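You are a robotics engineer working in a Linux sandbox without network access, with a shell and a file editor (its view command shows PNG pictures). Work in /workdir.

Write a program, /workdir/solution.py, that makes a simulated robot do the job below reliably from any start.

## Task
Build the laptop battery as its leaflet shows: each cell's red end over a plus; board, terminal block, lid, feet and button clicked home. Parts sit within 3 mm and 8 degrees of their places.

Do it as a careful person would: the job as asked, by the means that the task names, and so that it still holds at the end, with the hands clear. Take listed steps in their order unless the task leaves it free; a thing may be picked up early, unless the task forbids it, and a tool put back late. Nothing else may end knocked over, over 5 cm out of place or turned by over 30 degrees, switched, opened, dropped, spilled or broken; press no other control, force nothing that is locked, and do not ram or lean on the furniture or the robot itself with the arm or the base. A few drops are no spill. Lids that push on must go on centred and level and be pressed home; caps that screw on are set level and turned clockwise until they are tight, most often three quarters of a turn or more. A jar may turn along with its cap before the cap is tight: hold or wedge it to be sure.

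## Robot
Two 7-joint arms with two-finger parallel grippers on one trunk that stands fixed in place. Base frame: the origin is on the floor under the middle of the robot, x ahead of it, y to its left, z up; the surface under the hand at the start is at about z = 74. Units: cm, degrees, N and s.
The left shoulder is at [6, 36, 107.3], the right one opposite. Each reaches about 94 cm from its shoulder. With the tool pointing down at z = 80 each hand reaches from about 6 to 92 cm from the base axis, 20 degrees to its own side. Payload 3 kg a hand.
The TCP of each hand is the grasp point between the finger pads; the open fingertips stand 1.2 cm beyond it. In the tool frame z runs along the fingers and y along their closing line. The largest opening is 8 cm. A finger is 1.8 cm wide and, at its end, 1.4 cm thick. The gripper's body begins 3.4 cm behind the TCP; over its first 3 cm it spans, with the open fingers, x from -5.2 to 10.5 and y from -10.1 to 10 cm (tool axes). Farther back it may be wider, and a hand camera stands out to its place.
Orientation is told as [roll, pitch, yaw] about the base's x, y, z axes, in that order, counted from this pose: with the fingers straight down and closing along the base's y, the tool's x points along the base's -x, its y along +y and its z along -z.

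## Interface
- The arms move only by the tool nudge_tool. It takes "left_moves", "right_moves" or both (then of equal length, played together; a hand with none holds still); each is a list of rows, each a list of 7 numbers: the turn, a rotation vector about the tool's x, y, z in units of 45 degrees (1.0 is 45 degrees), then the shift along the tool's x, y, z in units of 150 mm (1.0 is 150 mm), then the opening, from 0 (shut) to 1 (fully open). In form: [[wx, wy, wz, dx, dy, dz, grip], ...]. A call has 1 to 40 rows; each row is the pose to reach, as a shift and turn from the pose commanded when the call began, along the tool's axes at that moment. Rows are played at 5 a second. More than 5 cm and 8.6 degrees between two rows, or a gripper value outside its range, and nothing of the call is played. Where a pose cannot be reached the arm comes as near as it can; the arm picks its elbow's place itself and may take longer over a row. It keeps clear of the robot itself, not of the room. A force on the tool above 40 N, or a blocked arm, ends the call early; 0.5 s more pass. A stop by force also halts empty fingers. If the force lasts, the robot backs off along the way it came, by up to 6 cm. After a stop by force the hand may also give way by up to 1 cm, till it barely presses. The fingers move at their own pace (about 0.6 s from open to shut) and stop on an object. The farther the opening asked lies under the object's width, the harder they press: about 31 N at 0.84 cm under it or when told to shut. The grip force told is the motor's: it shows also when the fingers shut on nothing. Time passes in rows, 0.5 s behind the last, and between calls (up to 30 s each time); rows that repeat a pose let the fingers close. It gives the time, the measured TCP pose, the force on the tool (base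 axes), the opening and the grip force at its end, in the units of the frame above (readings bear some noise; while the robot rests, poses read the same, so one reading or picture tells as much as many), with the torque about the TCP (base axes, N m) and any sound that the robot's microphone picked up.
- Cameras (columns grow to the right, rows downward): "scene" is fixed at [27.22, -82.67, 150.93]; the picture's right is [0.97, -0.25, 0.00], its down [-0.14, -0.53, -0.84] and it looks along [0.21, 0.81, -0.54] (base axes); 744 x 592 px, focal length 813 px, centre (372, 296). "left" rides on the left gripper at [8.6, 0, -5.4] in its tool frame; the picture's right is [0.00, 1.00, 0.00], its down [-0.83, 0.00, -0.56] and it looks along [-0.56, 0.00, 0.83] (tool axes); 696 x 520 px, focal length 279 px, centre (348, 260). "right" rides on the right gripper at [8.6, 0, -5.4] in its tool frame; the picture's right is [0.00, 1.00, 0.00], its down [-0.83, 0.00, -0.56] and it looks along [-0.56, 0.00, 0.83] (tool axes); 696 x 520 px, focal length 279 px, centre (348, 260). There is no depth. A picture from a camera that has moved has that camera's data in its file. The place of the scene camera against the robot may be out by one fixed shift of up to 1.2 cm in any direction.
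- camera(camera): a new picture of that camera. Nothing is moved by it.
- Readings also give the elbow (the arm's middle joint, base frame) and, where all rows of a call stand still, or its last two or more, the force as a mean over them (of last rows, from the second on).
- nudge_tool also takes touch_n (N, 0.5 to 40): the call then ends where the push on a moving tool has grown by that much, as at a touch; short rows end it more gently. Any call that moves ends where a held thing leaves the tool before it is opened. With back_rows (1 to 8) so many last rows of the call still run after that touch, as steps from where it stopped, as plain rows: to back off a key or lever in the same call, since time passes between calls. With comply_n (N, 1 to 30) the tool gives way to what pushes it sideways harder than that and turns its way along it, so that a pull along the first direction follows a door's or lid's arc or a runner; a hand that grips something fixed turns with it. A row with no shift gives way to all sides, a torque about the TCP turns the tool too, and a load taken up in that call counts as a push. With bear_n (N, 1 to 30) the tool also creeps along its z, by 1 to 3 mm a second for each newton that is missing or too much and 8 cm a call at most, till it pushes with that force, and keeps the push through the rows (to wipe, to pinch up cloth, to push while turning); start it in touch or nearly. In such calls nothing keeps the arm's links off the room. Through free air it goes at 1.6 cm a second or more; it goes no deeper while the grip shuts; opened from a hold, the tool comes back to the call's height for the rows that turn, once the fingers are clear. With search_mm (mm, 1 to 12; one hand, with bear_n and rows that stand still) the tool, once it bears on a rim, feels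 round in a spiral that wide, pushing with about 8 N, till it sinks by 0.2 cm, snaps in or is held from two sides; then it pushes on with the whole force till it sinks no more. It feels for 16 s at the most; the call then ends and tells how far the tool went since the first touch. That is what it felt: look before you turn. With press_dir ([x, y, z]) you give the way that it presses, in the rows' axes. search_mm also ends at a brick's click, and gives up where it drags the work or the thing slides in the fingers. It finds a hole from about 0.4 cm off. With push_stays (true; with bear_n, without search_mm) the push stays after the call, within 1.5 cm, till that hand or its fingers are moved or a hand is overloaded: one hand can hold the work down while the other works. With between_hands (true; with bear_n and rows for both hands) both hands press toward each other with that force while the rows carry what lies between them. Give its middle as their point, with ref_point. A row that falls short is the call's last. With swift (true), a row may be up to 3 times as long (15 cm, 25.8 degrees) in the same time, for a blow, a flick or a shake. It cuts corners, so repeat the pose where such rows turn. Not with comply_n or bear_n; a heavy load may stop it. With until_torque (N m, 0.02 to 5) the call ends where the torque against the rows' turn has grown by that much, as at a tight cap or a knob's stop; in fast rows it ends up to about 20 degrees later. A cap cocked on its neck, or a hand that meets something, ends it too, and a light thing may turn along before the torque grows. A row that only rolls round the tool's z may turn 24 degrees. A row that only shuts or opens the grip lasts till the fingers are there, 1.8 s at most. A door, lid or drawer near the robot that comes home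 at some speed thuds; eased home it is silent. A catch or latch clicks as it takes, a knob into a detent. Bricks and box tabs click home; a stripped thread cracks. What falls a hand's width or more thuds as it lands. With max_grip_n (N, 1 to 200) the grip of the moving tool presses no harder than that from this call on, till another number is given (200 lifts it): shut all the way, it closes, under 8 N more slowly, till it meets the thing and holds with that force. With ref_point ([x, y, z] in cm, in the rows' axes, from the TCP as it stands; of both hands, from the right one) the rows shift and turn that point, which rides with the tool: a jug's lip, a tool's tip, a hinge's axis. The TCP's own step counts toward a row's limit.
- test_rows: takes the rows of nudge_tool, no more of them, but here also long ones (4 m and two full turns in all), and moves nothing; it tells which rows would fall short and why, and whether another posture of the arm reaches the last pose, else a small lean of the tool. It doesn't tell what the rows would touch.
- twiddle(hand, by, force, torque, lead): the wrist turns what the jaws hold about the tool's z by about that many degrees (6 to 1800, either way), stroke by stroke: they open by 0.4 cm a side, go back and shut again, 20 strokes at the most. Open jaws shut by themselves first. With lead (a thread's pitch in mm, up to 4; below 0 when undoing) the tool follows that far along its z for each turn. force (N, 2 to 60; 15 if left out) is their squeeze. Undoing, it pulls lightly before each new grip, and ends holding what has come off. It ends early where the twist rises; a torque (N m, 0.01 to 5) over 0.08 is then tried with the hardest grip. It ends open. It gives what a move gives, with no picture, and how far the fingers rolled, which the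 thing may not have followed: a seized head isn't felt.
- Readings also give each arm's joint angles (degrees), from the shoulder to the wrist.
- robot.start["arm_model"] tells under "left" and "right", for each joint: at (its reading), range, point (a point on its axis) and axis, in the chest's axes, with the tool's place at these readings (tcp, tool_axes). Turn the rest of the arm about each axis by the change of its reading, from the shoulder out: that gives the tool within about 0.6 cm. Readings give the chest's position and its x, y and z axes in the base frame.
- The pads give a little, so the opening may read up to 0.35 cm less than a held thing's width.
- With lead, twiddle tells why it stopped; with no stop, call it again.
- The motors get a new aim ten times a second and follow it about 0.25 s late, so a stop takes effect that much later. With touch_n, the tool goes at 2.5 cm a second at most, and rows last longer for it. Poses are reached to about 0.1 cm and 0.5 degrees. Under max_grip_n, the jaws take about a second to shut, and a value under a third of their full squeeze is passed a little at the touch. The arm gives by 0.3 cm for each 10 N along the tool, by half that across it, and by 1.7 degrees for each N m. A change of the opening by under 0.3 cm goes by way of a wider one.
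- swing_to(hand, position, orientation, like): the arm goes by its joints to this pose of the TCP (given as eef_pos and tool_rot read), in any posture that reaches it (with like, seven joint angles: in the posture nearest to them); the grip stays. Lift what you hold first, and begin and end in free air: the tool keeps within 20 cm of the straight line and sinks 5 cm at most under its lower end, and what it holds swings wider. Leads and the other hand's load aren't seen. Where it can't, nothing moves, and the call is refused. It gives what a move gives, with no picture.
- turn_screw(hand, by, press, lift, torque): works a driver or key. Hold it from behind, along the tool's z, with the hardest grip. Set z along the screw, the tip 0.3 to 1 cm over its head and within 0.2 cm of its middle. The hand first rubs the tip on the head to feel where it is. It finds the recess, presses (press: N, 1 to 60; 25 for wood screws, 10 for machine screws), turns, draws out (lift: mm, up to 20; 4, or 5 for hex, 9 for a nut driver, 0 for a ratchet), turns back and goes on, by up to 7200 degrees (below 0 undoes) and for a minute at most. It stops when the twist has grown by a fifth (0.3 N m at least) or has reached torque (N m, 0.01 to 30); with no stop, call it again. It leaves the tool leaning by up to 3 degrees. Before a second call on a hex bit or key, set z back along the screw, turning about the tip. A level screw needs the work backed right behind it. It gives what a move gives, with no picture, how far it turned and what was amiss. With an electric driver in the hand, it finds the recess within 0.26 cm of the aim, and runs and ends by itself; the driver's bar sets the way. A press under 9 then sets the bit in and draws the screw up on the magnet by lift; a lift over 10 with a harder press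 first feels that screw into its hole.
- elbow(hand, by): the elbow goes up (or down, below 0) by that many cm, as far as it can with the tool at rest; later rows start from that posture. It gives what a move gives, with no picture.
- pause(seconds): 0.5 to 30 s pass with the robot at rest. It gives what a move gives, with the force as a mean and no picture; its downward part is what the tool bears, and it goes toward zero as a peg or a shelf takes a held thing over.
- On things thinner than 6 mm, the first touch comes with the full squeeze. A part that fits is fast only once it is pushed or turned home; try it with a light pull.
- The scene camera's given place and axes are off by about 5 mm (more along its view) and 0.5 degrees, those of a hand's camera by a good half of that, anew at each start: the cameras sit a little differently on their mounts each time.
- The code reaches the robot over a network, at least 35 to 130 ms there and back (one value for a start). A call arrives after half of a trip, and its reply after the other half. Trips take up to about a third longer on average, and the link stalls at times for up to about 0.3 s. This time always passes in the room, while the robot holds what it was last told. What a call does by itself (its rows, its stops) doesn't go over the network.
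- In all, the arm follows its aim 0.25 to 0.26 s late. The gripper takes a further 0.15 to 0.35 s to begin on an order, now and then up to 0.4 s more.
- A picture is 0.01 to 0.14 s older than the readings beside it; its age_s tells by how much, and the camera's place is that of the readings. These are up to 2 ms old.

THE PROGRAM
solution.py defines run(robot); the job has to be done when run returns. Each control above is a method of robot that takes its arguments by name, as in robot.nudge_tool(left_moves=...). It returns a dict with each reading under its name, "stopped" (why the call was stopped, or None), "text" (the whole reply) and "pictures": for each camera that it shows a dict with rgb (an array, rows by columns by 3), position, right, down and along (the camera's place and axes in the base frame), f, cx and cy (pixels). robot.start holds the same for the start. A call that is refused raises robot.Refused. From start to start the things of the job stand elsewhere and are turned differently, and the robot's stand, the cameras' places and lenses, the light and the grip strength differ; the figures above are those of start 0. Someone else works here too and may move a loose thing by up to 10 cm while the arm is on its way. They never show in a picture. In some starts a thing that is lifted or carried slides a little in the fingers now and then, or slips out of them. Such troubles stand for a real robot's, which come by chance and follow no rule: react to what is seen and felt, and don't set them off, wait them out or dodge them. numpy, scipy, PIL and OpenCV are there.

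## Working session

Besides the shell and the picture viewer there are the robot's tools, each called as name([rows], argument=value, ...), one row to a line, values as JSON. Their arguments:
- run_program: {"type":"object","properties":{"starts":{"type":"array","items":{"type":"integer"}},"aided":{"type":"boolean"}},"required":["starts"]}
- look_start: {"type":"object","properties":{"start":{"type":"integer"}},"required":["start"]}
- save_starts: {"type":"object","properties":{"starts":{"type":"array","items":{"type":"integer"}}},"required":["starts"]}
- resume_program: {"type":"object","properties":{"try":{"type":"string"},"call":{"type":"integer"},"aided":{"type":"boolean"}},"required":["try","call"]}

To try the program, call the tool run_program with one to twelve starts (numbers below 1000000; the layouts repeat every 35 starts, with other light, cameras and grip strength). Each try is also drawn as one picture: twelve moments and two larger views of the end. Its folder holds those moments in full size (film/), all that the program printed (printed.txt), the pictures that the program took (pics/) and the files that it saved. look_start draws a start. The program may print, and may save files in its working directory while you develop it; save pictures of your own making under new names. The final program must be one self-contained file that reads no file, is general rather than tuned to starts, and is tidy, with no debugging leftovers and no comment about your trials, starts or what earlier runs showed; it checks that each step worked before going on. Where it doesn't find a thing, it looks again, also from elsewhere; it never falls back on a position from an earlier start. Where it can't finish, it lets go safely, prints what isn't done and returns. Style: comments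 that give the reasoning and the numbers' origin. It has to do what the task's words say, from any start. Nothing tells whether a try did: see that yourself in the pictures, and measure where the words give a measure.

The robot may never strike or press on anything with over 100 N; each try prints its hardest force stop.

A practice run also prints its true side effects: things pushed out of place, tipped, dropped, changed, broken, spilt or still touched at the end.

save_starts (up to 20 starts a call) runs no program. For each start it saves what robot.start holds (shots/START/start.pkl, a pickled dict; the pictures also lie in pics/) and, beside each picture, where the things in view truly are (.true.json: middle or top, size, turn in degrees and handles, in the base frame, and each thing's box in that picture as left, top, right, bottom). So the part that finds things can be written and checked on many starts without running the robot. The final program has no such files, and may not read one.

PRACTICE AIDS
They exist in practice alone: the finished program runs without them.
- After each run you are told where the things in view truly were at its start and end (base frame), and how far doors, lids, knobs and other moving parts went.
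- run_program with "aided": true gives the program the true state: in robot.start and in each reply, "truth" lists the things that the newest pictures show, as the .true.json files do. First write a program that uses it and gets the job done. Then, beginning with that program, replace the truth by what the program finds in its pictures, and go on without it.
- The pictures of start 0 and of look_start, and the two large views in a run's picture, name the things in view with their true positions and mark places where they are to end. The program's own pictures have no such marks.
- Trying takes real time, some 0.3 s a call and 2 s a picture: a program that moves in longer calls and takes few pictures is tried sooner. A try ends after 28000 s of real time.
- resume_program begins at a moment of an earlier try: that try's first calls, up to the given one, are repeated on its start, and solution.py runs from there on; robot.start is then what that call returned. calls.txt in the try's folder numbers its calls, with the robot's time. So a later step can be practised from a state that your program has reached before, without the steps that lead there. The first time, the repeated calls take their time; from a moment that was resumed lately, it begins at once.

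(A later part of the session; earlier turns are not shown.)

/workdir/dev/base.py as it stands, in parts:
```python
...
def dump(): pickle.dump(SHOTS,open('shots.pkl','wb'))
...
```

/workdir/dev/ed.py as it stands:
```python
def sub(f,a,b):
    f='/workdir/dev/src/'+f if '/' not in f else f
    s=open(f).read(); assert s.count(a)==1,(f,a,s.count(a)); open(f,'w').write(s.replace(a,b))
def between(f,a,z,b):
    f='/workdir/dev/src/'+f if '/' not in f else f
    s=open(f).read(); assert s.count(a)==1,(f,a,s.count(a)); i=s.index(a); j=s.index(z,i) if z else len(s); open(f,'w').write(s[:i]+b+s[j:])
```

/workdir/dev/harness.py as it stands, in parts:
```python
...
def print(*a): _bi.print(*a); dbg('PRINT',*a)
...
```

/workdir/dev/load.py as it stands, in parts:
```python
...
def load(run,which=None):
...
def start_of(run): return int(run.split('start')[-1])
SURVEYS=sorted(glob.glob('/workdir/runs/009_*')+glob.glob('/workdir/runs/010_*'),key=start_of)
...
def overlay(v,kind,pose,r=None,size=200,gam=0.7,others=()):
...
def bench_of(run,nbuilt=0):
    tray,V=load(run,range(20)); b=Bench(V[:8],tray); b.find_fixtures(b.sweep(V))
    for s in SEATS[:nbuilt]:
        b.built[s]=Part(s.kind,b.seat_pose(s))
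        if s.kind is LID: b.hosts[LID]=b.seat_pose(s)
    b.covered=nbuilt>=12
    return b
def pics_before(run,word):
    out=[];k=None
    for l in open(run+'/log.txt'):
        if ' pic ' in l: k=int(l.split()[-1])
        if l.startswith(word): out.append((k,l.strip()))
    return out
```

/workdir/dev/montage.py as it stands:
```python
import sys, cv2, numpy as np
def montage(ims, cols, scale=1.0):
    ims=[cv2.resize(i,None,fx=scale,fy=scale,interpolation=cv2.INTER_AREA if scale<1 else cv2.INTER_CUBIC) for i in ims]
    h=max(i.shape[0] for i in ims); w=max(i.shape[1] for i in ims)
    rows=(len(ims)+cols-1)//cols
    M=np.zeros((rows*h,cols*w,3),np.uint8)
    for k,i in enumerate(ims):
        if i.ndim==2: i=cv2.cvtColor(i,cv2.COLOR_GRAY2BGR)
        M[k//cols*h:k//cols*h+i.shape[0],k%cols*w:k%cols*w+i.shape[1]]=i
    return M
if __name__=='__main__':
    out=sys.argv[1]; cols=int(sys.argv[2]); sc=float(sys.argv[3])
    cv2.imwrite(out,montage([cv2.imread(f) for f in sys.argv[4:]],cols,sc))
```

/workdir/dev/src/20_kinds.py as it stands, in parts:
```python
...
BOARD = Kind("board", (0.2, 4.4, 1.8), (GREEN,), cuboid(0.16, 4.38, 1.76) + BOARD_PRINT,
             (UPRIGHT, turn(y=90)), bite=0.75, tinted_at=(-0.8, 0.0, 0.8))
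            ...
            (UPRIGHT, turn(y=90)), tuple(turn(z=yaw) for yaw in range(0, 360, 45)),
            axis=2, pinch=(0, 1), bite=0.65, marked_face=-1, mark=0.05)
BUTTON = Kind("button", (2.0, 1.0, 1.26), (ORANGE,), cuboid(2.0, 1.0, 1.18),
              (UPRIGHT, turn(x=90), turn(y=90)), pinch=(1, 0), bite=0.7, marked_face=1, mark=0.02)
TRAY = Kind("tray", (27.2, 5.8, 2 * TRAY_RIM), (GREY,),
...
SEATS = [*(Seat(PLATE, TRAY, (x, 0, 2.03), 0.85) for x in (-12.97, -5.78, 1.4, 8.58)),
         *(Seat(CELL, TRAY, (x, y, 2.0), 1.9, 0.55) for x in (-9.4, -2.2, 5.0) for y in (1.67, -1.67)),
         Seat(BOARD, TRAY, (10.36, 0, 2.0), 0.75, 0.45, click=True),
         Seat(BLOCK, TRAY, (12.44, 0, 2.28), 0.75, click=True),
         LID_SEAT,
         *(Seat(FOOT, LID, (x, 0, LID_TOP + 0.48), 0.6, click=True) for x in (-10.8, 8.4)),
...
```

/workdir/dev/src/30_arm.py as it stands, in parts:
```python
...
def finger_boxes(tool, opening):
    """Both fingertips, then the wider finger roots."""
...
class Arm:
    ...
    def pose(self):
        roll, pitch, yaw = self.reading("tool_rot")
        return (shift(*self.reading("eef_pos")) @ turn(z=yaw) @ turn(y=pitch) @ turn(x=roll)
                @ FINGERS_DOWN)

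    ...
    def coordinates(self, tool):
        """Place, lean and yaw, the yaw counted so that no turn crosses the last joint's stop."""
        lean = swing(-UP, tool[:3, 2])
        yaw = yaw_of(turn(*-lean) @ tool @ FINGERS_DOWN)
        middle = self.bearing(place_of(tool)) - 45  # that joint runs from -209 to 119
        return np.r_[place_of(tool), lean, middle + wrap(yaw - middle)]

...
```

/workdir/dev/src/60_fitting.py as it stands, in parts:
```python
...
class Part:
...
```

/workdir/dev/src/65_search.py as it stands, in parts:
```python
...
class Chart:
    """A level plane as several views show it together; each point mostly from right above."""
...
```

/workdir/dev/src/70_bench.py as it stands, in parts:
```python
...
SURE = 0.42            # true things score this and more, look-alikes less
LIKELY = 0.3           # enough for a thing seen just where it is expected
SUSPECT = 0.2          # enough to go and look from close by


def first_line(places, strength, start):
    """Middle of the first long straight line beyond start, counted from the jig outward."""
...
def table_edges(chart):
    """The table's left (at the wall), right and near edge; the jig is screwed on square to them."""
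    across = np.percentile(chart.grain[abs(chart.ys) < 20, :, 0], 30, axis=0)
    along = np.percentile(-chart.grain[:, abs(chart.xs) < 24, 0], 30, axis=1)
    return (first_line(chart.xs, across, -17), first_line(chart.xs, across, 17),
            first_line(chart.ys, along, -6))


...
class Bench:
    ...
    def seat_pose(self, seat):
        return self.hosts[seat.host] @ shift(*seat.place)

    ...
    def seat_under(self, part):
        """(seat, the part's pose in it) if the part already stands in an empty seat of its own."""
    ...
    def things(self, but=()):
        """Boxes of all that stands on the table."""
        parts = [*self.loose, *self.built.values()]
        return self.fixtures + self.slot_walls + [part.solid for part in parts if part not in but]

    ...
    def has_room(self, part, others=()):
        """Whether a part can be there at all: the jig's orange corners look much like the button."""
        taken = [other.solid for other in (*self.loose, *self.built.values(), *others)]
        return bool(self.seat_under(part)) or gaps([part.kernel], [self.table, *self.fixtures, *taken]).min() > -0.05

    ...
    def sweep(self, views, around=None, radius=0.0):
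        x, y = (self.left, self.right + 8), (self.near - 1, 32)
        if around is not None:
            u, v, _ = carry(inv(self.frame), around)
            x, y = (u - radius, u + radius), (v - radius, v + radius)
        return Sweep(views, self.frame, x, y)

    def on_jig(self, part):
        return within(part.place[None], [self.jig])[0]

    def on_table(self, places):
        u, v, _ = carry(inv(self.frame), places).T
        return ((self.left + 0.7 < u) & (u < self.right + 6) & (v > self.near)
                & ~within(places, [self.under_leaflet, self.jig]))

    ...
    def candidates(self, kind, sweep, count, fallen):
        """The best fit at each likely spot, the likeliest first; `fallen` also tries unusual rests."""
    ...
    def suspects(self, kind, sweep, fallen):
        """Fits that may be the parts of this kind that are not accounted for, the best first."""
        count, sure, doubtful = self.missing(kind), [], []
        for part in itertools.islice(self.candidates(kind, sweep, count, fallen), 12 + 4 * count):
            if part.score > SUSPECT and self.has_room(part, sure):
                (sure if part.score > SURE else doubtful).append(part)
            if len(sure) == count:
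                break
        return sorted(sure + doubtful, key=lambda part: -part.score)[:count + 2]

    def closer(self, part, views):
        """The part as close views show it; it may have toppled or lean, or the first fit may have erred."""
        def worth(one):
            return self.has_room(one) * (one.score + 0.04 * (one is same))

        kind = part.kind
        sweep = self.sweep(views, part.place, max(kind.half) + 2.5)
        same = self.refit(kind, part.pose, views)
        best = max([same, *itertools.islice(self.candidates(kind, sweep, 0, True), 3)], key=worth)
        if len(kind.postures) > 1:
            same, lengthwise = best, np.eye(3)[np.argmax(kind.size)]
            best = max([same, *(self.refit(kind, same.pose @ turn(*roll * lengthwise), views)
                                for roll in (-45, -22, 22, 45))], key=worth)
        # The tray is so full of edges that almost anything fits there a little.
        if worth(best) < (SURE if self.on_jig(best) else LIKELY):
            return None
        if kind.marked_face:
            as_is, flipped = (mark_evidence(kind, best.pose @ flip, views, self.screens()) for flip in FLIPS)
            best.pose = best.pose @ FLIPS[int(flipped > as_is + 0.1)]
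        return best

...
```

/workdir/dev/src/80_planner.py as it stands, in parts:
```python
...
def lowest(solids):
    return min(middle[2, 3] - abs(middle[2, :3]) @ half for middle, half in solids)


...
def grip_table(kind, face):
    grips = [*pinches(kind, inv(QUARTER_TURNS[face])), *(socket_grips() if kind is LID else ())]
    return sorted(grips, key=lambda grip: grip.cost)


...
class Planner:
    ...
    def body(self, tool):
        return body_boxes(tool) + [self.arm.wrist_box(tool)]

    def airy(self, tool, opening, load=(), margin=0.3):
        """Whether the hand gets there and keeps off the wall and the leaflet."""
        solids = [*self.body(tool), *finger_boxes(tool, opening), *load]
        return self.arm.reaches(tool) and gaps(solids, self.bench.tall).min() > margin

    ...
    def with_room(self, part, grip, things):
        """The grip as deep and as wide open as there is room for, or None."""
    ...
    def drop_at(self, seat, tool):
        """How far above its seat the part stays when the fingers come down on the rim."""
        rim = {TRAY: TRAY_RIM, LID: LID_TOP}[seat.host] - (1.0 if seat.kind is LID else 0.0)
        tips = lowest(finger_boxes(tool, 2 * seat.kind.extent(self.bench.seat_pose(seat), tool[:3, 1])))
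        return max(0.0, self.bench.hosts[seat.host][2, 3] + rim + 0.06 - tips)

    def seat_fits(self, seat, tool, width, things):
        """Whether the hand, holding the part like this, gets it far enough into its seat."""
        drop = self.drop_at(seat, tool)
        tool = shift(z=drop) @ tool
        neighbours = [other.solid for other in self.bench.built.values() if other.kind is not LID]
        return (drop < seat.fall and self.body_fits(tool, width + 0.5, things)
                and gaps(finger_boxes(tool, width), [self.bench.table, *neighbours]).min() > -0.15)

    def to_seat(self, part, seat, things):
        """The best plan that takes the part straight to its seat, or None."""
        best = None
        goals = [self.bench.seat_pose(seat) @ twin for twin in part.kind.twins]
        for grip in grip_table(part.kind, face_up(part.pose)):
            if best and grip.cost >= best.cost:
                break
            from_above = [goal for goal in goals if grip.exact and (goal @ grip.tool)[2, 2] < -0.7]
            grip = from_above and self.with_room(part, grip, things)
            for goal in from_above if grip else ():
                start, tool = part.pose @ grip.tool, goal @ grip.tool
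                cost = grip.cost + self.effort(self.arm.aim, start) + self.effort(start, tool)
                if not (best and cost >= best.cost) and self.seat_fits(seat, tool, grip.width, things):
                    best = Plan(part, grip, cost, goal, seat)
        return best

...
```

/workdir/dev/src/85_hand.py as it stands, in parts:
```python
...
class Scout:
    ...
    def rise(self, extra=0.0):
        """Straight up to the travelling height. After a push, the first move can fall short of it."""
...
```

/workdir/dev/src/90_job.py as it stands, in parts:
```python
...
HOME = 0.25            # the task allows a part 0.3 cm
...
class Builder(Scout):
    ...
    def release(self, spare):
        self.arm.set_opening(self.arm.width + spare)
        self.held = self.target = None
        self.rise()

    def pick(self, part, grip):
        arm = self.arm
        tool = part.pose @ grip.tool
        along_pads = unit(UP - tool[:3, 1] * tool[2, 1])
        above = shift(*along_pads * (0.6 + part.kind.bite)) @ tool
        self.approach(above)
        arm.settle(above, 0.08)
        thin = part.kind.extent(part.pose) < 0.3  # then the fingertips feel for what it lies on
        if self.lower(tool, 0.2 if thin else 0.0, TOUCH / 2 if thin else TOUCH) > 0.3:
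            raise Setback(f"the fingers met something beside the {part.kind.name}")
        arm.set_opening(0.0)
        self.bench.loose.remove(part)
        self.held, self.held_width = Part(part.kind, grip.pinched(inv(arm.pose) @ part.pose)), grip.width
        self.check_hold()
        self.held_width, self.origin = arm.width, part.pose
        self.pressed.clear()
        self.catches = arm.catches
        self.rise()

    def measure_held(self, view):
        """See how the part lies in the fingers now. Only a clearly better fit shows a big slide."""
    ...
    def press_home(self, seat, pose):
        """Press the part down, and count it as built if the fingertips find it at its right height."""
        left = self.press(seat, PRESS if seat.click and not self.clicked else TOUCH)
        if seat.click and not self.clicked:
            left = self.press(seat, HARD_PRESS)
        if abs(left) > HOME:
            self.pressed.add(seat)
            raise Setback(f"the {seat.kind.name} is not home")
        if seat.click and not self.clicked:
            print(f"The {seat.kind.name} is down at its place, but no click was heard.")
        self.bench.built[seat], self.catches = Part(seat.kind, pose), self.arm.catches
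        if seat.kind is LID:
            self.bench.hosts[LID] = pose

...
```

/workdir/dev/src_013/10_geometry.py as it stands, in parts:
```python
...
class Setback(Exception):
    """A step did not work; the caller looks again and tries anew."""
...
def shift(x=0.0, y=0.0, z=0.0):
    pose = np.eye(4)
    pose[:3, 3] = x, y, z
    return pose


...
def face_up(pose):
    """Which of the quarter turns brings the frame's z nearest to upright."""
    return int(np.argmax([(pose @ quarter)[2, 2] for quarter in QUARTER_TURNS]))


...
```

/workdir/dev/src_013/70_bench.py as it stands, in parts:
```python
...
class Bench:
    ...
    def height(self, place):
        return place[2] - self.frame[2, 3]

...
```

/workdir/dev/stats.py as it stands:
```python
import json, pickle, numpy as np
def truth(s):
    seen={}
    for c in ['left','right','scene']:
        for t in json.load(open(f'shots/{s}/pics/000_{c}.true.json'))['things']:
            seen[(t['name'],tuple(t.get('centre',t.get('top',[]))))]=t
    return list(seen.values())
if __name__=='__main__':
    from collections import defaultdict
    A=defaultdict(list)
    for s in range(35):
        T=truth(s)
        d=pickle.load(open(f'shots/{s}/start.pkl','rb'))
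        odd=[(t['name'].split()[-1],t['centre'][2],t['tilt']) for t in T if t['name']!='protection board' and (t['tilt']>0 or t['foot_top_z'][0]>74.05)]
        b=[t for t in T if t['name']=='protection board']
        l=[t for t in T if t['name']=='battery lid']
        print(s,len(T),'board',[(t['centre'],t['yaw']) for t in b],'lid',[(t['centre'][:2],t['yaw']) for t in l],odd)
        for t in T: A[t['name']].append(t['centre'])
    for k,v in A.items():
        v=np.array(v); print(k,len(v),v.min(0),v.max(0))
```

```bash
cd /workdir && export OMP_NUM_THREADS=1 && cat > /tmp/e.py <<'E'
exec(open('/workdir/dev/ed.py').read())
sub('20_kinds.py','marked_face=-1, mark=0.05','marked_face=-1, mark=0.03')
sub('20_kinds.py','marked_face=1, mark=0.02','marked_face=1, mark=0.015')
sub('90_job.py','''        if abs(left) > HOME:
            self.pressed.add(seat)
            raise Setback(f"the {seat.kind.name} is not home")
        if seat.click and not self.clicked:
            print(f"The {seat.kind.name} is down at its place, but no click was heard.")
''','''        if abs(left) > HOME or (seat.click and not self.clicked):
            self.pressed.add(seat)
            raise Setback(f"the {seat.kind.name} is not home")
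''')
sub('90_job.py','''"""Press the part down, and count it as built if the fingertips find it at its right height."""''','''"""Press the part down; it is built in once it has clicked and stands at its right height."""''')
sub('90_job.py','''        self.catches = arm.catches
        self.rise()

    def measure_held''','''        self.rise()
        self.catches = arm.catches

    def measure_held''')
sub('70_bench.py','''    return (first_line(chart.xs, across, -17), first_line(chart.xs, across, 17),
            first_line(chart.ys, along, -6))''','''    # The kit's own long edges all lie nearer to the jig than these starts.
    return (first_line(chart.xs, across, -33), first_line(chart.xs, across, 22),
            first_line(chart.ys, along, -18))''')
E
python /tmp/e.py; cat > dev/t_edges.py <<'E'
exec(open('dev/load.py').read())
seen=set()
for run in sorted(glob.glob('runs/01[3-9]_*'),reverse=True)+SURVEYS:
    s=start_of(run)
    if s in seen: continue
    seen.add(s)
    tray,V=load(run,range(8))
    chart = Chart(V, tray, (-55, 45), (-35, 34), 0.25)
    print(s,np.round(table_edges(chart),1),end='; ')
E
python dev/t_edges.py
```

```text
7 [-40.4  30.1 -23.9]; 4 [-40.2  30.  -24.1]; 33 [-40.5  30.1 -24. ]; 32 [-40.3  30.1 -24.1]; 30 [-40.2  30.1 -24.1]; 3 [-40.4  30.  -24. ]; 12 [-40.5  30.  -23.9]; 1 [-40.5  30.1 -24.1]; 31 [-40.4  29.9 -24. ]; 29 [-40.4  29.9 -24.1]; 28 [-40.3  30.1 -24.1]; 27 [-40.2  30.1 -23.9]; 26 [-40.4  30.1 -24.1]; 24 [-40.4  30.1 -24.1]; 23 [-40.5  30.1 -23.9]; 20 [-40.4  30.  -24.1]; 16 [-40.4  30.1 -24.1]; 15 [-40.4  30.1 -23.9]; 14 [-40.4  29.9 -24. ]; 10 [-40.4  30.1 -23.9]; 8 [-40.2  29.9 -24.1]; 6 [-40.3  30.1 -24. ]; 34 [-40.7  30.  -24. ]; 25 [-40.3  30.1 -23.9]; 22 [-40.5  30.1 -24. ]; 19 [-40.5  30.1 -24.1]; 18 [-40.2  29.9 -24.1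]; 17 [-40.3  30.1 -24.1]; 5 [-40.3  30.1 -23.9]; 21 [-40.3  30.1 -24.3]; 2 [-40.3  30.  -24.1]; 11 [-40.2  30.1 -24.1]; 0 [-40.4  30.1 -23.9]; 9 [-40.5  30.1 -24. ]; 13 [-40.3  30.  -24. ]; 
```

```bash
cd /workdir && export OMP_NUM_THREADS=1 && grep -n -E 'EXAMINED|INJECT|PLAN board|PRINT' runs/019_start12/log.txt | tail -45 | head -20 | cut -c1-130; cat > /tmp/t.py <<'E'
exec(open('dev/load.py').read())
run='runs/019_start12'
print(pics_before(run,'INJECT'))
E
python /tmp/t.py
```

```text
440:INJECT cell 0.87
443:PRINT Looking again, as the hand did not arrive (the held thing left the tool).
465:EXAMINED cell [56.69 -3.94 74.92] 0.76 [56.67 -3.92 74.93] [-0. -0.  1.] 0.75
527:EXAMINED cell [51.34  6.45 74.91] 0.0 [51.36  6.45 74.89] [-0.  0.  1.] 0.77
560:PLAN board True 0.01 [ 51.83  16.08  76.83   0.27   0.78  -0.   -88.29] 4.4
570:INJECT board 0.57
573:PRINT Looking again, as the hand did not arrive (the held thing left the tool).
598:EXAMINED board [60.82 22.51 77.54] 0.78 [62.96 23.38 77.16] [-0.09  0.01  1.  ] 0.38
599:PLAN board True 0.5 [62.84 23.39 78.54 -0.41 -5.07  0.    0.47] 4.4
607:PRINT Looking again, as the board is not in the fingers.
636:EXAMINED board [64.15 30.07 77.36] 0.54
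687:EXAMINED board [64.19 30.79 77.03] 0.54
738:EXAMINED board [64.32 30.02 76.8 ] 0.54
766:EXAMINED board [63.37 16.78 77.51] 0.82
816:EXAMINED board [64.1  30.22 77.92] 0.52 [64.36 30.8  76.45] [-0.04 -0.04  1.  ] 0.48
817:PLAN board True 4.09 [64.36 30.8  78.31 -0.    0.    0.    0.78] 4.4
823:PRINT Looking again, as the board is no longer where it was.
849:EXAMINED board [62.77 23.87 77.54] 0.55 [62.88 23.94 77.52] [-0.04 -0.01  1.  ] 0.5
850:PLAN board True 0.34 [62.83 23.93 78.91  0.39 -2.1   0.    0.48] 4.4
857:PRINT Looking again, as the board is no longer where it was.
[(34, 'INJECT contact plate 0.1'), (59, 'INJECT cell 0.56'), (70, 'INJECT cell 0.87'), (89, 'INJECT board 0.57')]
```

```bash
cd /workdir && export OMP_NUM_THREADS=1 && cat > /tmp/t.py <<'E'
exec(open('dev/load.py').read())
run='runs/019_start12'; b=bench_of(run,10)
tray,V=load(run,range(90,93))
t=[t for v in V for t in v.truth if t['name'].endswith('board')][0]; print(t['centre'],t['yaw'],t['tilt'])
sw=b.sweep(V,np.array([57,12,74]),15)
t0=time.time()
C=list(itertools.islice(b.candidates(BOARD,sw,1,True),20))
for q in C: print(q.place,q.pose[:3,2],round(q.score,2),b.has_room(q),b.on_jig(q))
print(time.time()-t0)
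ims=[]
for q in sorted(C,key=lambda q:-q.score*b.has_room(q))[:2]+[min(C,key=lambda q:norm(q.place-t['centre']))]:
    ims+=[overlay(v,BOARD,q.pose,size=330) for v in V]
cv2.imwrite('out/a.png',montage(ims,3))
E
python /tmp/t.py
```

```text
[54.2, 11.8, 74.9] -90.0 180
[61.93 21.59 76.04] [-1.    0.02 -0.04] 0.63 False True
[64.5  22.72 75.79] [-0.19 -0.03  0.98] 0.44 False True
[60.91 21.63 76.87] [-0.23 -0.03  0.97] 0.67 True True
[64.28 21.5  76.93] [-0.17 -0.05  0.98] 0.44 True True
[51.49 24.17 75.5 ] [0.02 0.01 1.  ] 0.0 True False
[51.76 20.34 75.42] [ 0.02 -0.09  1.  ] 0.01 True False
[51.94 16.04 75.14] [ 0.02 -0.12  0.99] 0.02 True False
[63.77 10.02 75.3 ] [ 0.   -0.01  1.  ] 0.0 True True
[65.45 15.55 77.6 ] [ 0.02 -0.    1.  ] 0.36 True True
[62.59 16.23 76.81] [-0.06  0.17  0.98] 0.28 False True
[54.17 11.85 74.9 ] [-0.  0.  1.] 0.37 True False
[61.85 17.85 74.1 ] [-0.81  0.59 -0.  ] 0.0 False True
[65.48 17.71 74.1 ] [ 0.77  0.64 -0.  ] 0.0 False True
2.1744067668914795
```

View /workdir/out/a.png

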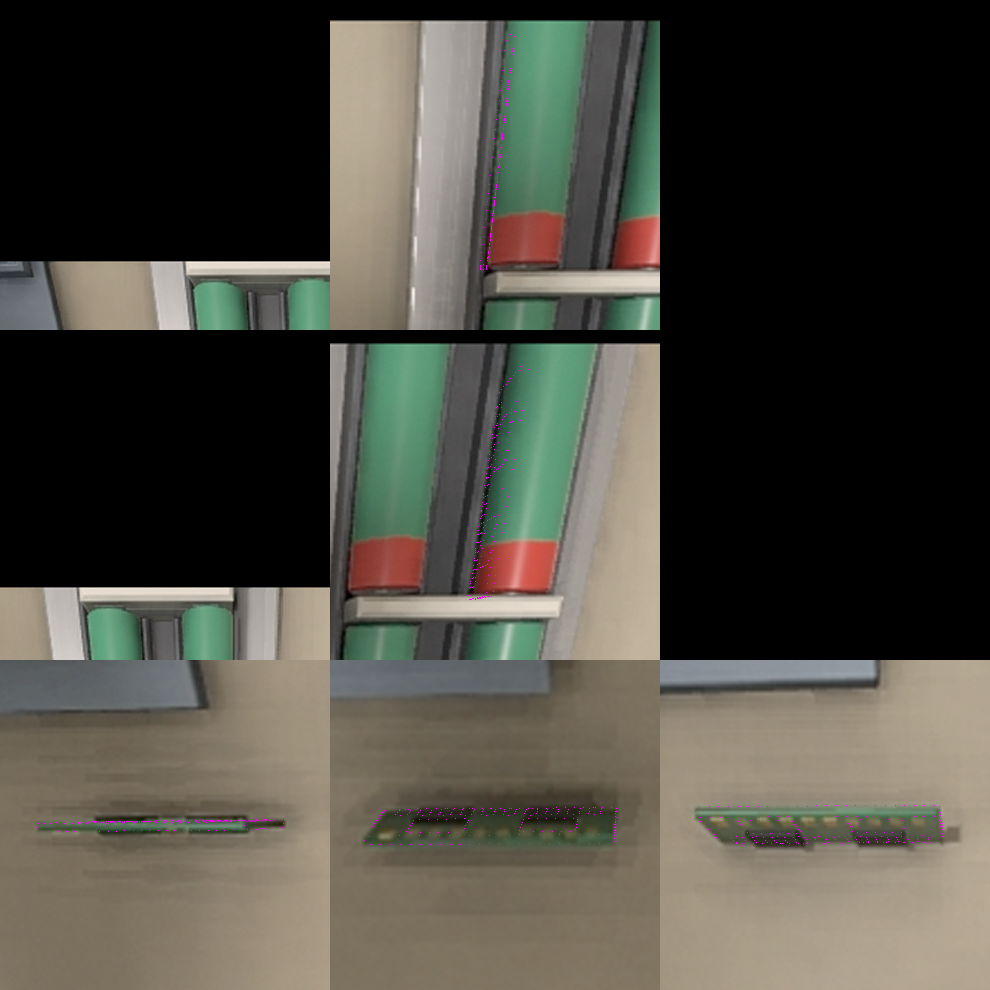

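```bash
cd /workdir && export OMP_NUM_THREADS=1 && cat > /tmp/e.py <<'E'
exec(open('/workdir/dev/ed.py').read())
sub('70_bench.py','''SUSPECT = 0.2          # enough to go and look from close by
''','''SUSPECT = 0.2          # enough to go and look from close by
CLUTTER = 0.23         # the tray is so full of edges that look-alikes score this much more there
''')
sub('70_bench.py','''                (sure if part.score > SURE else doubtful).append(part)
            if len(sure) == count:
                break
        return sorted(sure + doubtful, key=lambda part: -part.score)[:count + 2]''','''                (sure if part.score > SURE and not self.on_jig(part) else doubtful).append(part)
            if len(sure) == count:
                break
        return sorted(sure + doubtful, key=self.credit, reverse=True)[:count + 3]''')
sub('70_bench.py','''    def on_table(self, places):''','''    def credit(self, part):
        return part.score - CLUTTER * self.on_jig(part)

    def on_table(self, places):''')
sub('70_bench.py','''        # The tray is so full of edges that almost anything fits there a little.
        if worth(best) < (SURE if self.on_jig(best) else LIKELY):
            return None''','''        if not self.has_room(best) or self.credit(best) < LIKELY - 0.1 * bool(self.seat_under(best)):
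            return None''')
E
python /tmp/e.py; grep -E 'EXAMINED|INJECT|PLAN board|PRINT' runs/019_start4/log.txt | tail -22 | cut -c1-130;  cat > /tmp/t.py <<'E'
exec(open('dev/load.py').read())
print(pics_before('runs/019_start4','EXAMINED board')[:2])
E
python /tmp/t.py; grep -h -A14 'INJECT board' runs/019_start[137]/log.txt | grep -E 'INJECT'; grep -h -E 'EXAMINED board|PLAN board' runs/019_start[137]/log.txt runs/01[56]*/log.txt
```

```text
EXAMINED board [32.1   4.39 74.16] 0.0
EXAMINED board [37.48  4.27 74.09] 0.59 [37.5   4.28 74.16] [ 0.01  1.   -0.  ] 0.6
PLAN board False 6 [37.5   4.28 75.49 -0.   -0.    0.    0.  ] 0.0
EXAMINED board [31.5   4.28 74.16] 0.0
EXAMINED board [51.31 17.72 76.27] 0.67
EXAMINED board [46.79 16.8  78.49] 0.33 [50.96 18.46 77.44] [-0.26 -0.03  0.97] 0.44
PLAN board True 0.25 [ 50.6   18.42  78.78   1.6  -15.1    0.     0.29] 4.4
PRINT Looking again, as the board is no longer where it was.
EXAMINED board [47.93 25.38 77.08] 0.45 [49.39 25.79 76.66] [-0.1   0.    0.99] 0.58
PLAN board True 2.18 [49.32 25.79 78.28 -0.21  1.23  0.    0.14] 4.4
PRINT Looking again, as the board is no longer where it was.
EXAMINED board [46.1  11.56 75.75] 0.54
EXAMINED board [36.43  4.14 74.13] 0.54 [36.44  4.15 74.15] [ 0.02  1.   -0.  ] 0.6
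PLAN board False 6 [ 36.44   4.15  75.48   0.     0.    -0.   -90.  ] 0.0
EXAMINED board [30.64  5.7  74.15] 0.0 [33.66  5.24 74.91] [-0.  0.  1.] 0.27
PLAN board True 0.01 [ 33.66   5.24  76.3   -0.19  -0.01   0.   -91.24] 4.4
PRINT Looking again, as the board is no longer where it was.
EXAMINED board [34.64  4.39 74.11] 0.55 [34.65  4.41 74.17] [ 0.02  1.   -0.  ] 0.6
PLAN board False 6 [34.65  4.41 75.5  -0.   -0.    0.    0.  ] 0.0
EXAMINED board [40.65  4.41 74.17] 0.0
EXAMINED board [48.12 17.18 78.06] 0.69 [47.97 17.99 78.14] [-0.01  0.06  1.  ] 0.48
PRINT Not built in: board, terminal block, lid, foot, foot, button.
[(113, 'EXAMINED board [40.18  4.18 74.11] 0.55 [40.17  4.2  74.18] [-0.03  1.   -0.  ] 0.57'), (118, 'EXAMINED board [34.17  4.2  74.18] 0.0')]
PLAN board True 0.0 [ 46.19  10.46  76.78   1.6    0.51  -0.   -89.89] 4.4
PLAN board True 0.0 [ 56.22  10.42  76.74   0.82   0.76  -0.   -90.04] 4.4
PLAN board True 0.01 [ 52.67  10.02  76.82   0.09  -0.07   0.   -92.66] 4.4
PLAN board True 0.0 [ 61.2   10.5   76.77  -1.52   0.13   0.   -90.16] 4.4
PLAN board True 0.0 [ 43.49  12.36  76.73   1.01  -0.33   0.   -90.22] 4.4
PLAN board True 0.0 [ 36.2   10.5   76.74  -0.86   0.24   0.   -90.08] 4.4
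EXAMINED board [48.92  4.24 75.96] 0.43 [48.88  4.25 75.98] [ 0.   -0.99  0.14] 0.4
PLAN board False 6 [48.88  4.25 77.41 -0.    0.    0.   -0.  ] 0.0
EXAMINED board [47.32 -1.55 75.98] 0.0
EXAMINED board [46.77  9.26 77.03] 0.44
EXAMINED board [48.59  3.47 75.98] 0.42
EXAMINED board [50.13 19.64 77.  ] 0.35
EXAMINED board [45.52 20.13 77.11] 0.22
EXAMINED board [45.88 20.68 77.34] 0.2
EXAMINED board [49.97 26.14 77.16] 0.47 [50.24 26.05 77.13] [-0.98 -0.02 -0.21] 0.42
PLAN board False 6 [50.24 26.05 78.56  0.   -0.    0.   -0.  ] 0.0
EXAMINED board [47.05 18.75 77.36] 0.45
EXAMINED board [50.   18.89 77.95] 0.38
EXAMINED board [47.01 12.36 77.74] 0.35
EXAMINED board [50.16 11.76 77.26] 0.48 [50.39 11.72 77.09] [-0.99 -0.02 -0.15] 0.42
PLAN board False 6 [50.39 11.72 78.52 -0.   -0.    0.    0.  ] 0.0
EXAMINED board [48.71  3.49 75.89] 0.73
EXAMINED board [45.79 10.5  78.32] 0.26
EXAMINED board [48.74  3.47 75.83] 0.7
EXAMINED board [46.85 16.45 77.12] 0.42
EXAMINED board [48.74  3.41 75.87] 0.72 [48.69  3.44 75.87] [-0.    1.   -0.09] 0.59
PLAN board False 6 [48.69  3.44 77.3   0.   -0.    0.   -0.  ] 0.0
EXAMINED board [50.07 16.55 77.24] 0.48
EXAMINED board [48.69  3.47 75.85] 0.61
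EXAMINED board [45.88 24.96 77.54] 0.46
EXAMINED board [49.9  10.74 77.44] 0.38
EXAMINED board [45.94 10.45 77.38] 0.32 [45.93 10.52 77.22] [-0.05 -0.01  1.  ] 0.32
```

```bash
cd /workdir && export OMP_NUM_THREADS=1 && cat >> dev/load.py <<'E'
class FakeRobot:
    def __init__(s,n): s.start=pickle.load(open(f'/workdir/shots/{n%35}/start.pkl','rb'))
def builder_of(run,nbuilt):
    B=Builder(FakeRobot(start_of(run))); B.bench=bench_of(run,nbuilt); B.planner=Planner(B.arm,B.bench); return B
E
cat > dev/t_flat.py <<'E'
exec(open('dev/load.py').read())
from collections import Counter
run='runs/019_start4'; B=builder_of(run,10); b=B.bench; P=B.planner
tray,V=load(run,range(110,114))
q=b.closer(Part(BOARD,shift(40.18,4.18,74.11)),V); print(q.pose,q.score)
seat=SEATS[10]; things=b.things(); C=Counter()
goals = [b.seat_pose(seat) @ twin for twin in q.kind.twins]
for g in grip_table(BOARD,face_up(q.pose)):
    fa=[goal for goal in goals if g.exact and (goal @ g.tool)[2, 2] < -0.7]
    if not fa: C['not above']+=1; continue
    r=P.with_room(q,g,things)
    t=q.pose@g.tool
    print(round(g.cost,1),B.arm.coordinates(t),bool(r),P.airy(t,g.opening),round(lowest(P.body(t))-b.frame[2,3],2),round(lowest(finger_boxes(t,g.opening+.4))-b.frame[2,3],2),[(round(P.drop_at(seat,goal@g.tool),2),P.seat_fits(seat,goal@g.tool,g.width,things)) for goal in fa]) if C['n']<22 else 0
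    C['n']+=1
print(C)
E
python dev/t_flat.py
```

```text
[[ 0.   -1.   -0.03 40.18]
 [-0.   -0.03  1.    4.2 ]
 [-1.   -0.   -0.   74.18]
 [ 0.    0.    0.    1.  ]] 0.5788802655935914
4.2 [ 40.16   4.58  75.59 -51.    -1.5    0.    91.65] False False -3.5 0.15 [(np.float64(1.13), np.False_), (np.float64(1.13), np.False_)]
5.0 [ 40.16   4.82  75.59 -51.    -1.5    0.    91.65] False False -3.47 0.15 [(np.float64(0.9), np.False_), (np.float64(0.9), np.False_)]
5.0 [ 40.17   4.35  75.59 -51.    -1.5    0.    91.65] False False -3.53 0.15 [(np.float64(1.37), np.False_), (np.float64(1.37), np.False_)]
5.8 [ 40.15   5.03  75.59 -51.    -1.5    0.    91.65] False False -3.44 0.15 [(np.float64(0.68), np.False_), (np.float64(0.68), np.False_)]
5.8 [ 40.18   4.13  75.6  -51.    -1.5    0.    91.65] False False -3.56 0.15 [(np.float64(1.58), np.False_), (np.float64(1.58), np.False_)]
6.4 [ 40.15   5.23  75.59 -51.    -1.5    0.    91.65] False False -3.42 0.15 [(np.float64(0.48), np.False_), (np.float64(0.48), np.False_)]
6.4 [ 40.18   3.94  75.6  -51.    -1.5    0.    91.65] False False -3.59 0.15 [(np.float64(1.78), np.False_), (np.float64(1.78), np.False_)]
7.0 [ 40.14   5.39  75.59 -51.    -1.5    0.    91.65] False False -3.4 0.15 [(np.float64(0.32), np.False_), (np.float64(0.32), np.False_)]
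7.0 [ 40.19   3.77  75.6  -51.    -1.5    0.    91.65] False False -3.61 0.15 [(np.float64(1.94), np.False_), (np.float64(1.94), np.False_)]
Counter({'not above': 1863, 'n': 9})
```

```bash
cd /workdir && export OMP_NUM_THREADS=1 && sed -i 's/(goal @ grip.tool)\[2, 2\] < -0.7/(goal @ grip.tool)[2, 2] < -0.3/' dev/src/80_planner.py && sed -i 's/< -0.7\]/< -0.3]/; s/C\[.n.\]<22/C["n"]<40/; s/round(P.drop_at(seat,goal@g.tool),2)/round(float(P.drop_at(seat,goal@g.tool)),2)/; s/P.seat_fits(seat,goal@g.tool,g.width,things)/int(P.seat_fits(seat,goal@g.tool,g.width,things)),int(P.airy(goal@g.tool,4.4)),round(float(lowest(P.body(goal@g.tool))-74),1)/' dev/t_flat.py && python dev/t_flat.py
```

```text
[[ 0.   -1.   -0.03 40.18]
 [-0.   -0.03  1.    4.2 ]
 [-1.   -0.   -0.   74.18]
 [ 0.    0.    0.    1.  ]] 0.5788802655935914
1.6 [ 40.18   3.91  75.58 -19.01  -0.58   0.    91.66] False False 4.08 0.15 [(1.53, 0, 1, -8.5), (1.53, 0, 0, -7.3)]
1.6 [ 40.18   3.91  75.58 -19.01  -0.58   0.   -88.34] False True 2.79 0.15 [(1.53, 0, 0, -8.5), (1.53, 0, 1, -1.8)]
2.1 [ 40.18   3.99  75.62 -25.01  -0.76   0.    91.66] False False 3.59 0.15 [(1.54, 0, 1, -6.8), (1.54, 0, 0, -6.2)]
2.1 [ 40.18   3.99  75.62 -25.01  -0.76   0.   -88.34] False True 1.54 0.15 [(1.54, 0, 0, -6.8), (1.54, 0, 1, -1.1)]
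2.4 [ 40.18   4.14  75.58 -19.01  -0.58   0.    91.66] False False 4.08 0.15 [(1.3, 0, 1, -8.3), (1.3, 0, 0, -7.0)]
2.4 [  40.19    3.68   75.58  -19.01   -0.58    0.   -268.34] False False 4.08 0.15 [(1.77, 0, 1, -8.8), (1.77, 0, 0, -7.5)]
2.4 [ 40.19   3.68  75.58 -19.01  -0.58   0.   -88.34] False True 2.79 0.15 [(1.77, 0, 0, -8.8), (1.77, 0, 1, -2.1)]
2.4 [ 40.18   4.14  75.58 -19.01  -0.58   0.   -88.34] False True 2.79 0.15 [(1.3, 0, 0, -8.3), (1.3, 0, 1, -1.6)]
2.6 [ 40.18   4.14  75.64 -31.01  -0.93   0.   -88.35] False False 0.28 0.15 [(1.46, 0, 0, -4.9), (1.46, 0, 1, -0.3)]
2.8 [ 40.18   4.13  75.65 -33.    -0.99   0.    91.65] False False 2.65 0.15 [(1.49, 0, 1, -4.7), (1.49, 0, 0, -4.7)]
2.9 [ 40.17   4.22  75.62 -25.01  -0.76   0.    91.66] False False 3.59 0.15 [(1.3, 0, 1, -6.5), (1.3, 0, 0, -6.0)]
2.9 [ 40.19   3.76  75.62 -25.01  -0.76   0.    91.66] False False 3.59 0.15 [(1.77, 0, 1, -7.0), (1.77, 0, 0, -6.5)]
2.9 [ 40.19   3.76  75.62 -25.01  -0.76   0.   -88.34] False True 1.54 0.15 [(1.77, 0, 0, -7.0), (1.77, 0, 1, -1.3)]
2.9 [ 40.17   4.22  75.62 -25.01  -0.76   0.   -88.34] False True 1.54 0.15 [(1.3, 0, 0, -6.5), (1.3, 0, 1, -0.9)]
3.1 [ 40.17   4.36  75.58 -19.01  -0.58   0.    91.66] False False 4.08 0.15 [(1.08, 0, 1, -8.1), (1.08, 0, 0, -6.8)]
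3.1 [  40.2     3.46   75.58  -19.01   -0.58    0.   -268.34] False False 4.08 0.15 [(1.98, 0, 1, -9.0), (1.98, 0, 0, -7.7)]
3.1 [ 40.2    3.46  75.58 -19.01  -0.58   0.   -88.34] False True 2.79 0.15 [(1.98, 0, 0, -9.0), (1.98, 0, 1, -2.3)]
3.1 [ 40.17   4.36  75.58 -19.01  -0.58   0.   -88.34] False True 2.79 0.15 [(1.08, 0, 0, -8.1), (1.08, 0, 1, -1.4)]
3.4 [ 40.18   3.91  75.64 -31.01  -0.93   0.   -88.35] False False 0.28 0.15 [(1.69, 0, 0, -5.1), (1.69, 0, 1, -0.5)]
3.4 [ 40.17   4.37  75.64 -31.01  -0.93   0.   -88.35] False False 0.28 0.15 [(1.22, 0, 0, -4.6), (1.22, 0, 1, -0.0)]
3.5 [ 40.17   4.36  75.64 -42.    -1.25   0.    91.65] False False -0.37 0.15 [(1.33, 0, 1, -2.8), (1.33, 0, 0, -2.8)]
3.5 [ 40.17   4.36  75.65 -33.    -0.99   0.    91.65] False False 2.65 0.15 [(1.25, 0, 1, -4.5), (1.25, 0, 0, -4.5)]
3.5 [ 40.18   3.9   75.65 -33.    -0.99   0.    91.65] False False 2.65 0.15 [(1.72, 0, 1, -5.0), (1.72, 0, 0, -5.0)]
3.6 [ 40.17   4.44  75.62 -25.01  -0.76   0.    91.66] False False 3.59 0.15 [(1.09, 0, 1, -6.3), (1.09, 0, 0, -5.8)]
3.6 [  40.19    3.54   75.62  -25.01   -0.76    0.   -268.34] False False 3.59 0.15 [(1.99, 0, 1, -7.2), (1.99, 0, 0, -6.7)]
3.6 [ 40.19   3.54  75.62 -25.01  -0.76   0.   -88.34] False True 1.54 0.15 [(1.99, 0, 0, -7.2), (1.99, 0, 1, -1.6)]
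3.6 [ 40.17   4.44  75.62 -25.01  -0.76   0.   -88.34] False True 1.54 0.15 [(1.09, 0, 0, -6.3), (1.09, 0, 1, -0.7)]
3.7 [ 40.16   4.56  75.58 -19.01  -0.58   0.    91.66] False False 4.08 0.15 [(0.88, 0, 1, -7.9), (0.88, 0, 0, -6.6)]
3.7 [  40.2     3.26   75.58  -19.01   -0.58    0.   -268.34] False False 4.08 0.15 [(2.18, 0, 1, -9.2), (2.18, 0, 0, -7.9)]
3.7 [ 40.2    3.26  75.58 -19.01  -0.58   0.   -88.34] False True 2.79 0.15 [(2.18, 0, 0, -9.2), (2.18, 0, 1, -2.5)]
3.7 [ 40.16   4.56  75.58 -19.01  -0.58   0.   -88.34] False True 2.79 0.15 [(0.88, 0, 0, -7.9), (0.88, 0, 1, -1.2)]
4.1 [ 40.19   3.69  75.64 -31.01  -0.93   0.   -88.35] False False 0.28 0.15 [(1.91, 0, 0, -5.3), (1.91, 0, 1, -0.7)]
4.1 [ 40.16   4.59  75.64 -31.01  -0.93   0.   -88.35] False False 0.28 0.15 [(1.01, 0, 0, -4.4), (1.01, 0, 1, 0.2)]
4.2 [ 40.16   4.64  75.62 -25.01  -0.76   0.    91.66] False False 3.59 0.15 [(0.89, 0, 1, -6.1), (0.89, 0, 0, -5.6)]
4.2 [  40.2     3.34   75.62  -25.01   -0.76    0.   -268.34] False False 3.59 0.15 [(2.18, 0, 1, -7.4), (2.18, 0, 0, -6.9)]
4.2 [ 40.2    3.34  75.62 -25.01  -0.76   0.   -88.34] False True 1.54 0.15 [(2.18, 0, 0, -7.4), (2.18, 0, 1, -1.8)]
4.2 [ 40.16   4.64  75.62 -25.01  -0.76   0.   -88.34] False True 1.54 0.15 [(0.89, 0, 0, -6.1), (0.89, 0, 1, -0.5)]
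4.2 [ 40.16   4.58  75.65 -33.    -0.99   0.    91.65] False False 2.65 0.15 [(1.04, 0, 1, -4.3), (1.04, 0, 0, -4.3)]
4.2 [  40.19    3.68   75.65  -33.     -0.99    0.   -268.35] False False 2.65 0.15 [(1.94, 0, 1, -5.2), (1.94, 0, 0, -5.2)]
4.2 [ 40.16   4.58  75.59 -51.    -1.5    0.    91.65] False False -3.5 0.15 [(1.13, 0, 1, -0.7), (1.13, 0, 0, -0.7)]
Counter({'not above': 1800, 'n': 72})
```

```bash
cd /workdir && export OMP_NUM_THREADS=1 && ./lg 019 4 458 472 220; grep -h -A8 -E 'PLAN .* 0\.0$' runs/01[5-8]*/log.txt | grep -E 'PLAN|bear_n|EXAM' | sed -E 's/ q \[[^]]*\] e -?[0-9]+//' | cut -c1-220 | head -20
```

```text
  . 458 t777  [40.39 -9.21 82.55] [-0.3 25.0 -89.9] F [-0.3 0.3 -0.4] w 7.94   
  . 460 t779  [48.26 -2.98 84.05] [-0.1 12.1 -89.9] F [1.0 0.4 0.0] w 7.94   
EXAMINED board [40.18  4.18 74.11] 0.55 [40.17  4.2  74.18] [-0.03  1.   -0.  ] 0.57
PLAN board False 6 [40.17  4.2  75.51 -0.   -0.    0.   -0.  ] 0.0
  . 462 t788  [40.25 4.16 79.41] [-0.1 0.0 -0.1] F [0.2 0.4 0.2] w 0.02   
THERE board False 1 0.3 [-0.01  0.02 -0.04  0.07 -0.05 -0.03] 0.63 0.52 True
  . 464 t792 T4.0 [40.11 4.14 77.68] [-0.1 0.0 -0.1] F [-1.4 -0.1 0.0] w 0.02   
  . 465 t796 T4.0 [40.19 4.16 75.92] [-0.1 0.0 -0.1] F [0.3 -0.3 0.2] w 0.02   | board [-0.   0.   1.7] tilt 90
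  . 466 t798 T4.0 [40.08 4.2 75.62] [-0.1 0.0 -0.1] F [-0.7 0.4 0.4] w 0.02 TOUCH| board [-0.1  0.   1.4] tilt 90
  . 467 t800 {'bear_n': 4.0} [37.75 4.21 75.6] [0.1 -0.2 -0.2] F [-2.7 -0.3 6.6] w 0.71 the force on the tool passed its limit at 40 N (the readings are from   | board [-1.7 -0.3  1.3] tilt 92
  . 468 t802  [37.79 4.28 81.27] [0.0 -0.2 -0.2] F [0.1 -0.9 0.5] w 0.0   
  . 469 t803  [41.21 12.29 84.06] [-0.2 12.1 -0.2] F [0.1 0.4 0.7] w 7.98   
  . 471 t805  [33.41 3.86 84.33] [-0.2 12.1 -0.3] F [0.2 -0.2 -0.2] w 7.98   
PLAN lid False 3 [  87.65   12.92   76.78    0.    -25.      0.   -180.  ] 0.0
  . 373 t586 {'bear_n': 4.0} [85.66, 14.99, 76.77] [0.1, 25.4, -179.8] F [1.4, -2.2, 4.4] w 0.02   
PLAN lid False 3 [  87.15   13.34   76.78    0.    -25.      0.   -180.  ] 0.0
  . 387 t606 {'bear_n': 4.0} [85.55, 15.91, 76.77] [0.1, 25.2, 179.6] F [1.9, -2.7, 3.3] w 0.0   | y lid [-0.2  1.3  2. ] tilt 0
PLAN lid False 3 [  86.45   14.72   76.77   12.5   -21.65    0.   -150.  ] 0.0
  . 401 t626 {'bear_n': 4.0} [84.99, 17.19, 76.78] [0.2, 25.1, -149.9] F [1.1, -3.5, 5.5] w 0.01   
PLAN lid False 3 [  85.86   15.79   76.78   12.5   -21.65    0.   -150.  ] 0.0
  . 415 t646 {'bear_n': 4.0} [85.13, 18.6, 76.76] [0.1, 24.8, -149.9] F [-0.2, -1.2, 4.5] w 0.02   | y lid [-1.3  1.4  1.5] tilt 0
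PLAN lid False 3 [  85.62   17.21   76.77   12.5   -21.65    0.   -150.  ] 0.0
  . 430 t667 {'bear_n': 4.0} [84.91, 20.04, 76.76] [0.2, 25.1, -150.0] F [-0.8, -1.5, 4.3] w 0.02   | y lid [-1.2  1.   1.5] tilt 0
PLAN board False 6 [48.88  4.25 77.41 -0.    0.    0.   -0.  ] 0.0
  . 384 t630 {'bear_n': 4.0} [47.2, -1.62, 76.67] [-0.1, -0.1, -0.2] F [0.3, 0.9, 0.2] w 0.0   
PLAN board False 6 [50.24 26.05 78.56  0.   -0.    0.   -0.  ] 0.0
PLAN board False 6 [50.39 11.72 78.52 -0.   -0.    0.    0.  ] 0.0
PLAN board False 6 [48.69  3.44 77.3   0.   -0.    0.   -0.  ] 0.0
PLAN board False 14 [68.93 14.23 77.16  0.   -0.    0.    0.  ] 0.0
  . 541 t884 {'bear_n': 4.0} [66.45, 5.42, 75.5] [0.1, 0.0, -0.1] F [-0.1, -0.6, -1.2] w 0.0   
```

```bash
cd /workdir && export OMP_NUM_THREADS=1 && cat > dev/benches.py <<'E'
exec(open('dev/load.py').read())
# cache of benches (with the stock at the start from the truth) for all layouts
out={}
for run in sorted(glob.glob('runs/01[3-9]_*'),reverse=True)+SURVEYS:
    s=start_of(run)
    if s in out: continue
    b=bench_of(run,0); d=dict(b.__dict__); d['hosts']=None
    T={}
    for l in list(open(run+'/views.jsonl'))[:20]:
        for t in json.loads(l)['truth'] or []: T[t['name']]=t
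    out[s]=(d,list(T.values()))
pickle.dump(out,open('out/benches.pkl','wb'))
print(sorted(out),[t['name'] for t in out[0][1]])
E
python dev/benches.py; sed -n 1,40p dev/t_plan.py
```

```text
[0, 1, 2, 3, 4, 5, 6, 7, 8, 9, 10, 11, 12, 13, 14, 15, 16, 17, 18, 19, 20, 21, 22, 23, 24, 25, 26, 27, 28, 29, 30, 31, 32, 33, 34] ['battery cell', 'contact plate', 'protection board', 'terminal block', 'battery lid', 'battery foot', 'release button']
exec(open('dev/load.py').read())
class FakeRobot:
    def __init__(s,n): s.start=pickle.load(open(f'shots/{n%35}/start.pkl','rb'))
def bench_of(run):
    f='out/bench_%d.pkl'%start_of(run)
    if not os.path.exists(f):
        tray,V=load(run,range(20)); B=Bench(V,tray); S=B.sweep(V); B.find_fixtures(S)
        for k in SEARCH_ORDER:
            for p in B.suspects(k,S,False):
                if B.missing(k) and B.has_room(p): B.loose.append(p)
        d=dict(B.__dict__); d['loose']=[(p.kind.name,p.pose) for p in B.loose]; d['hosts']=None; pickle.dump(d,open(f,'wb'))
    d=pickle.load(open(f,'rb')); B=Bench.__new__(Bench); B.__dict__=d
    B.loose=[Part(KINDS[n.split()[-1]],P) for n,P in d['loose']]; B.hosts={TRAY:B.frame}; B.hosts[LID]=B.seat_pose(SEATS[12]); return B
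def builder_of(run):
    b=Builder(FakeRobot(start_of(run))); b.bench=bench_of(run); b.planner=Planner(b.arm,b.bench); return b
def describe(plan,b):
    c=b.arm.coordinates(plan.part.pose@plan.grip.tool); return '%s%.1f'%('' if plan.seat else 'R(u%.0f v%.0f d%.0f lean%.0f w%.1f)'%(*carry(inv(b.bench.frame),plan.part.place)[:2],norm((plan.part.place-b.arm.shoulder)[:2]),norm(c[3:6]),plan.grip.width),plan.grip.cost)
def simulate(b,seats):
    B,PL,arm=b.bench,b.planner,b.arm; line=''
    for seat in seats:
        line+=' '+seat.kind.name.split()[-1][:2]+':'
        for it in range(5):
            try: plan=b.plan(seat)
            except Setback:
                p=[p for p in B.loose if p.kind is seat.kind][0]; line+='FAIL(u%.1f v%.1f d%.0f yaw%.0f)'%(*carry(inv(B.frame),p.place)[:2],norm((p.place-arm.shoulder)[:2]),yaw_of(p.pose)); B.loose.remove(p); break
            line+=describe(plan,b); 
            if plan.grip.closing is None: line+='DRAG%s'%(carry(inv(B.frame),place_of(plan.goal))[:2].round(),); plan.part.pose=plan.goal; continue
            held=Part(seat.kind,inv(plan.grip.holding))
            for P,g,h in ((plan.part.pose,plan.grip.tool,None),(plan.goal,plan.grip.holding,held)):
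                t=P@g; g=PL.hover(t,[(P,seat.kind.half)] if h else []); b.held=h; arm.opening=plan.grip.opening; L=b.legs(g,t)
                line+='NOROUTE%s%s'%(arm.coordinates(g).round(),PL.airy(g,4)) if not L else '~'*(len(L[-1][1])-1)+('S%.0f'%L[1][0][2] if len(L)>1 else '')
                for q,way,_ in L:
                    for x in arm.path([arm.aim,*way]): q=arm.towards(q,x)
                    arm.aim=way[-1]; arm.reply['left_joint angles']=q
            plan.part.pose=plan.goal if plan.seat else levelled(plan.goal)
            if plan.seat: B.loose.remove(plan.part); B.built[seat]=plan.part; break
        else: line+='LOOP'
    return line.replace(':0.0','')
if __name__=='__main__':
  runs={start_of(r)%35:r for r in sorted(glob.glob('runs/*'))[::-1] if r>'runs/009' and os.path.exists(r+'/cal.npz') and len(glob.glob(r+'/pics/*left.png'))>18}
```

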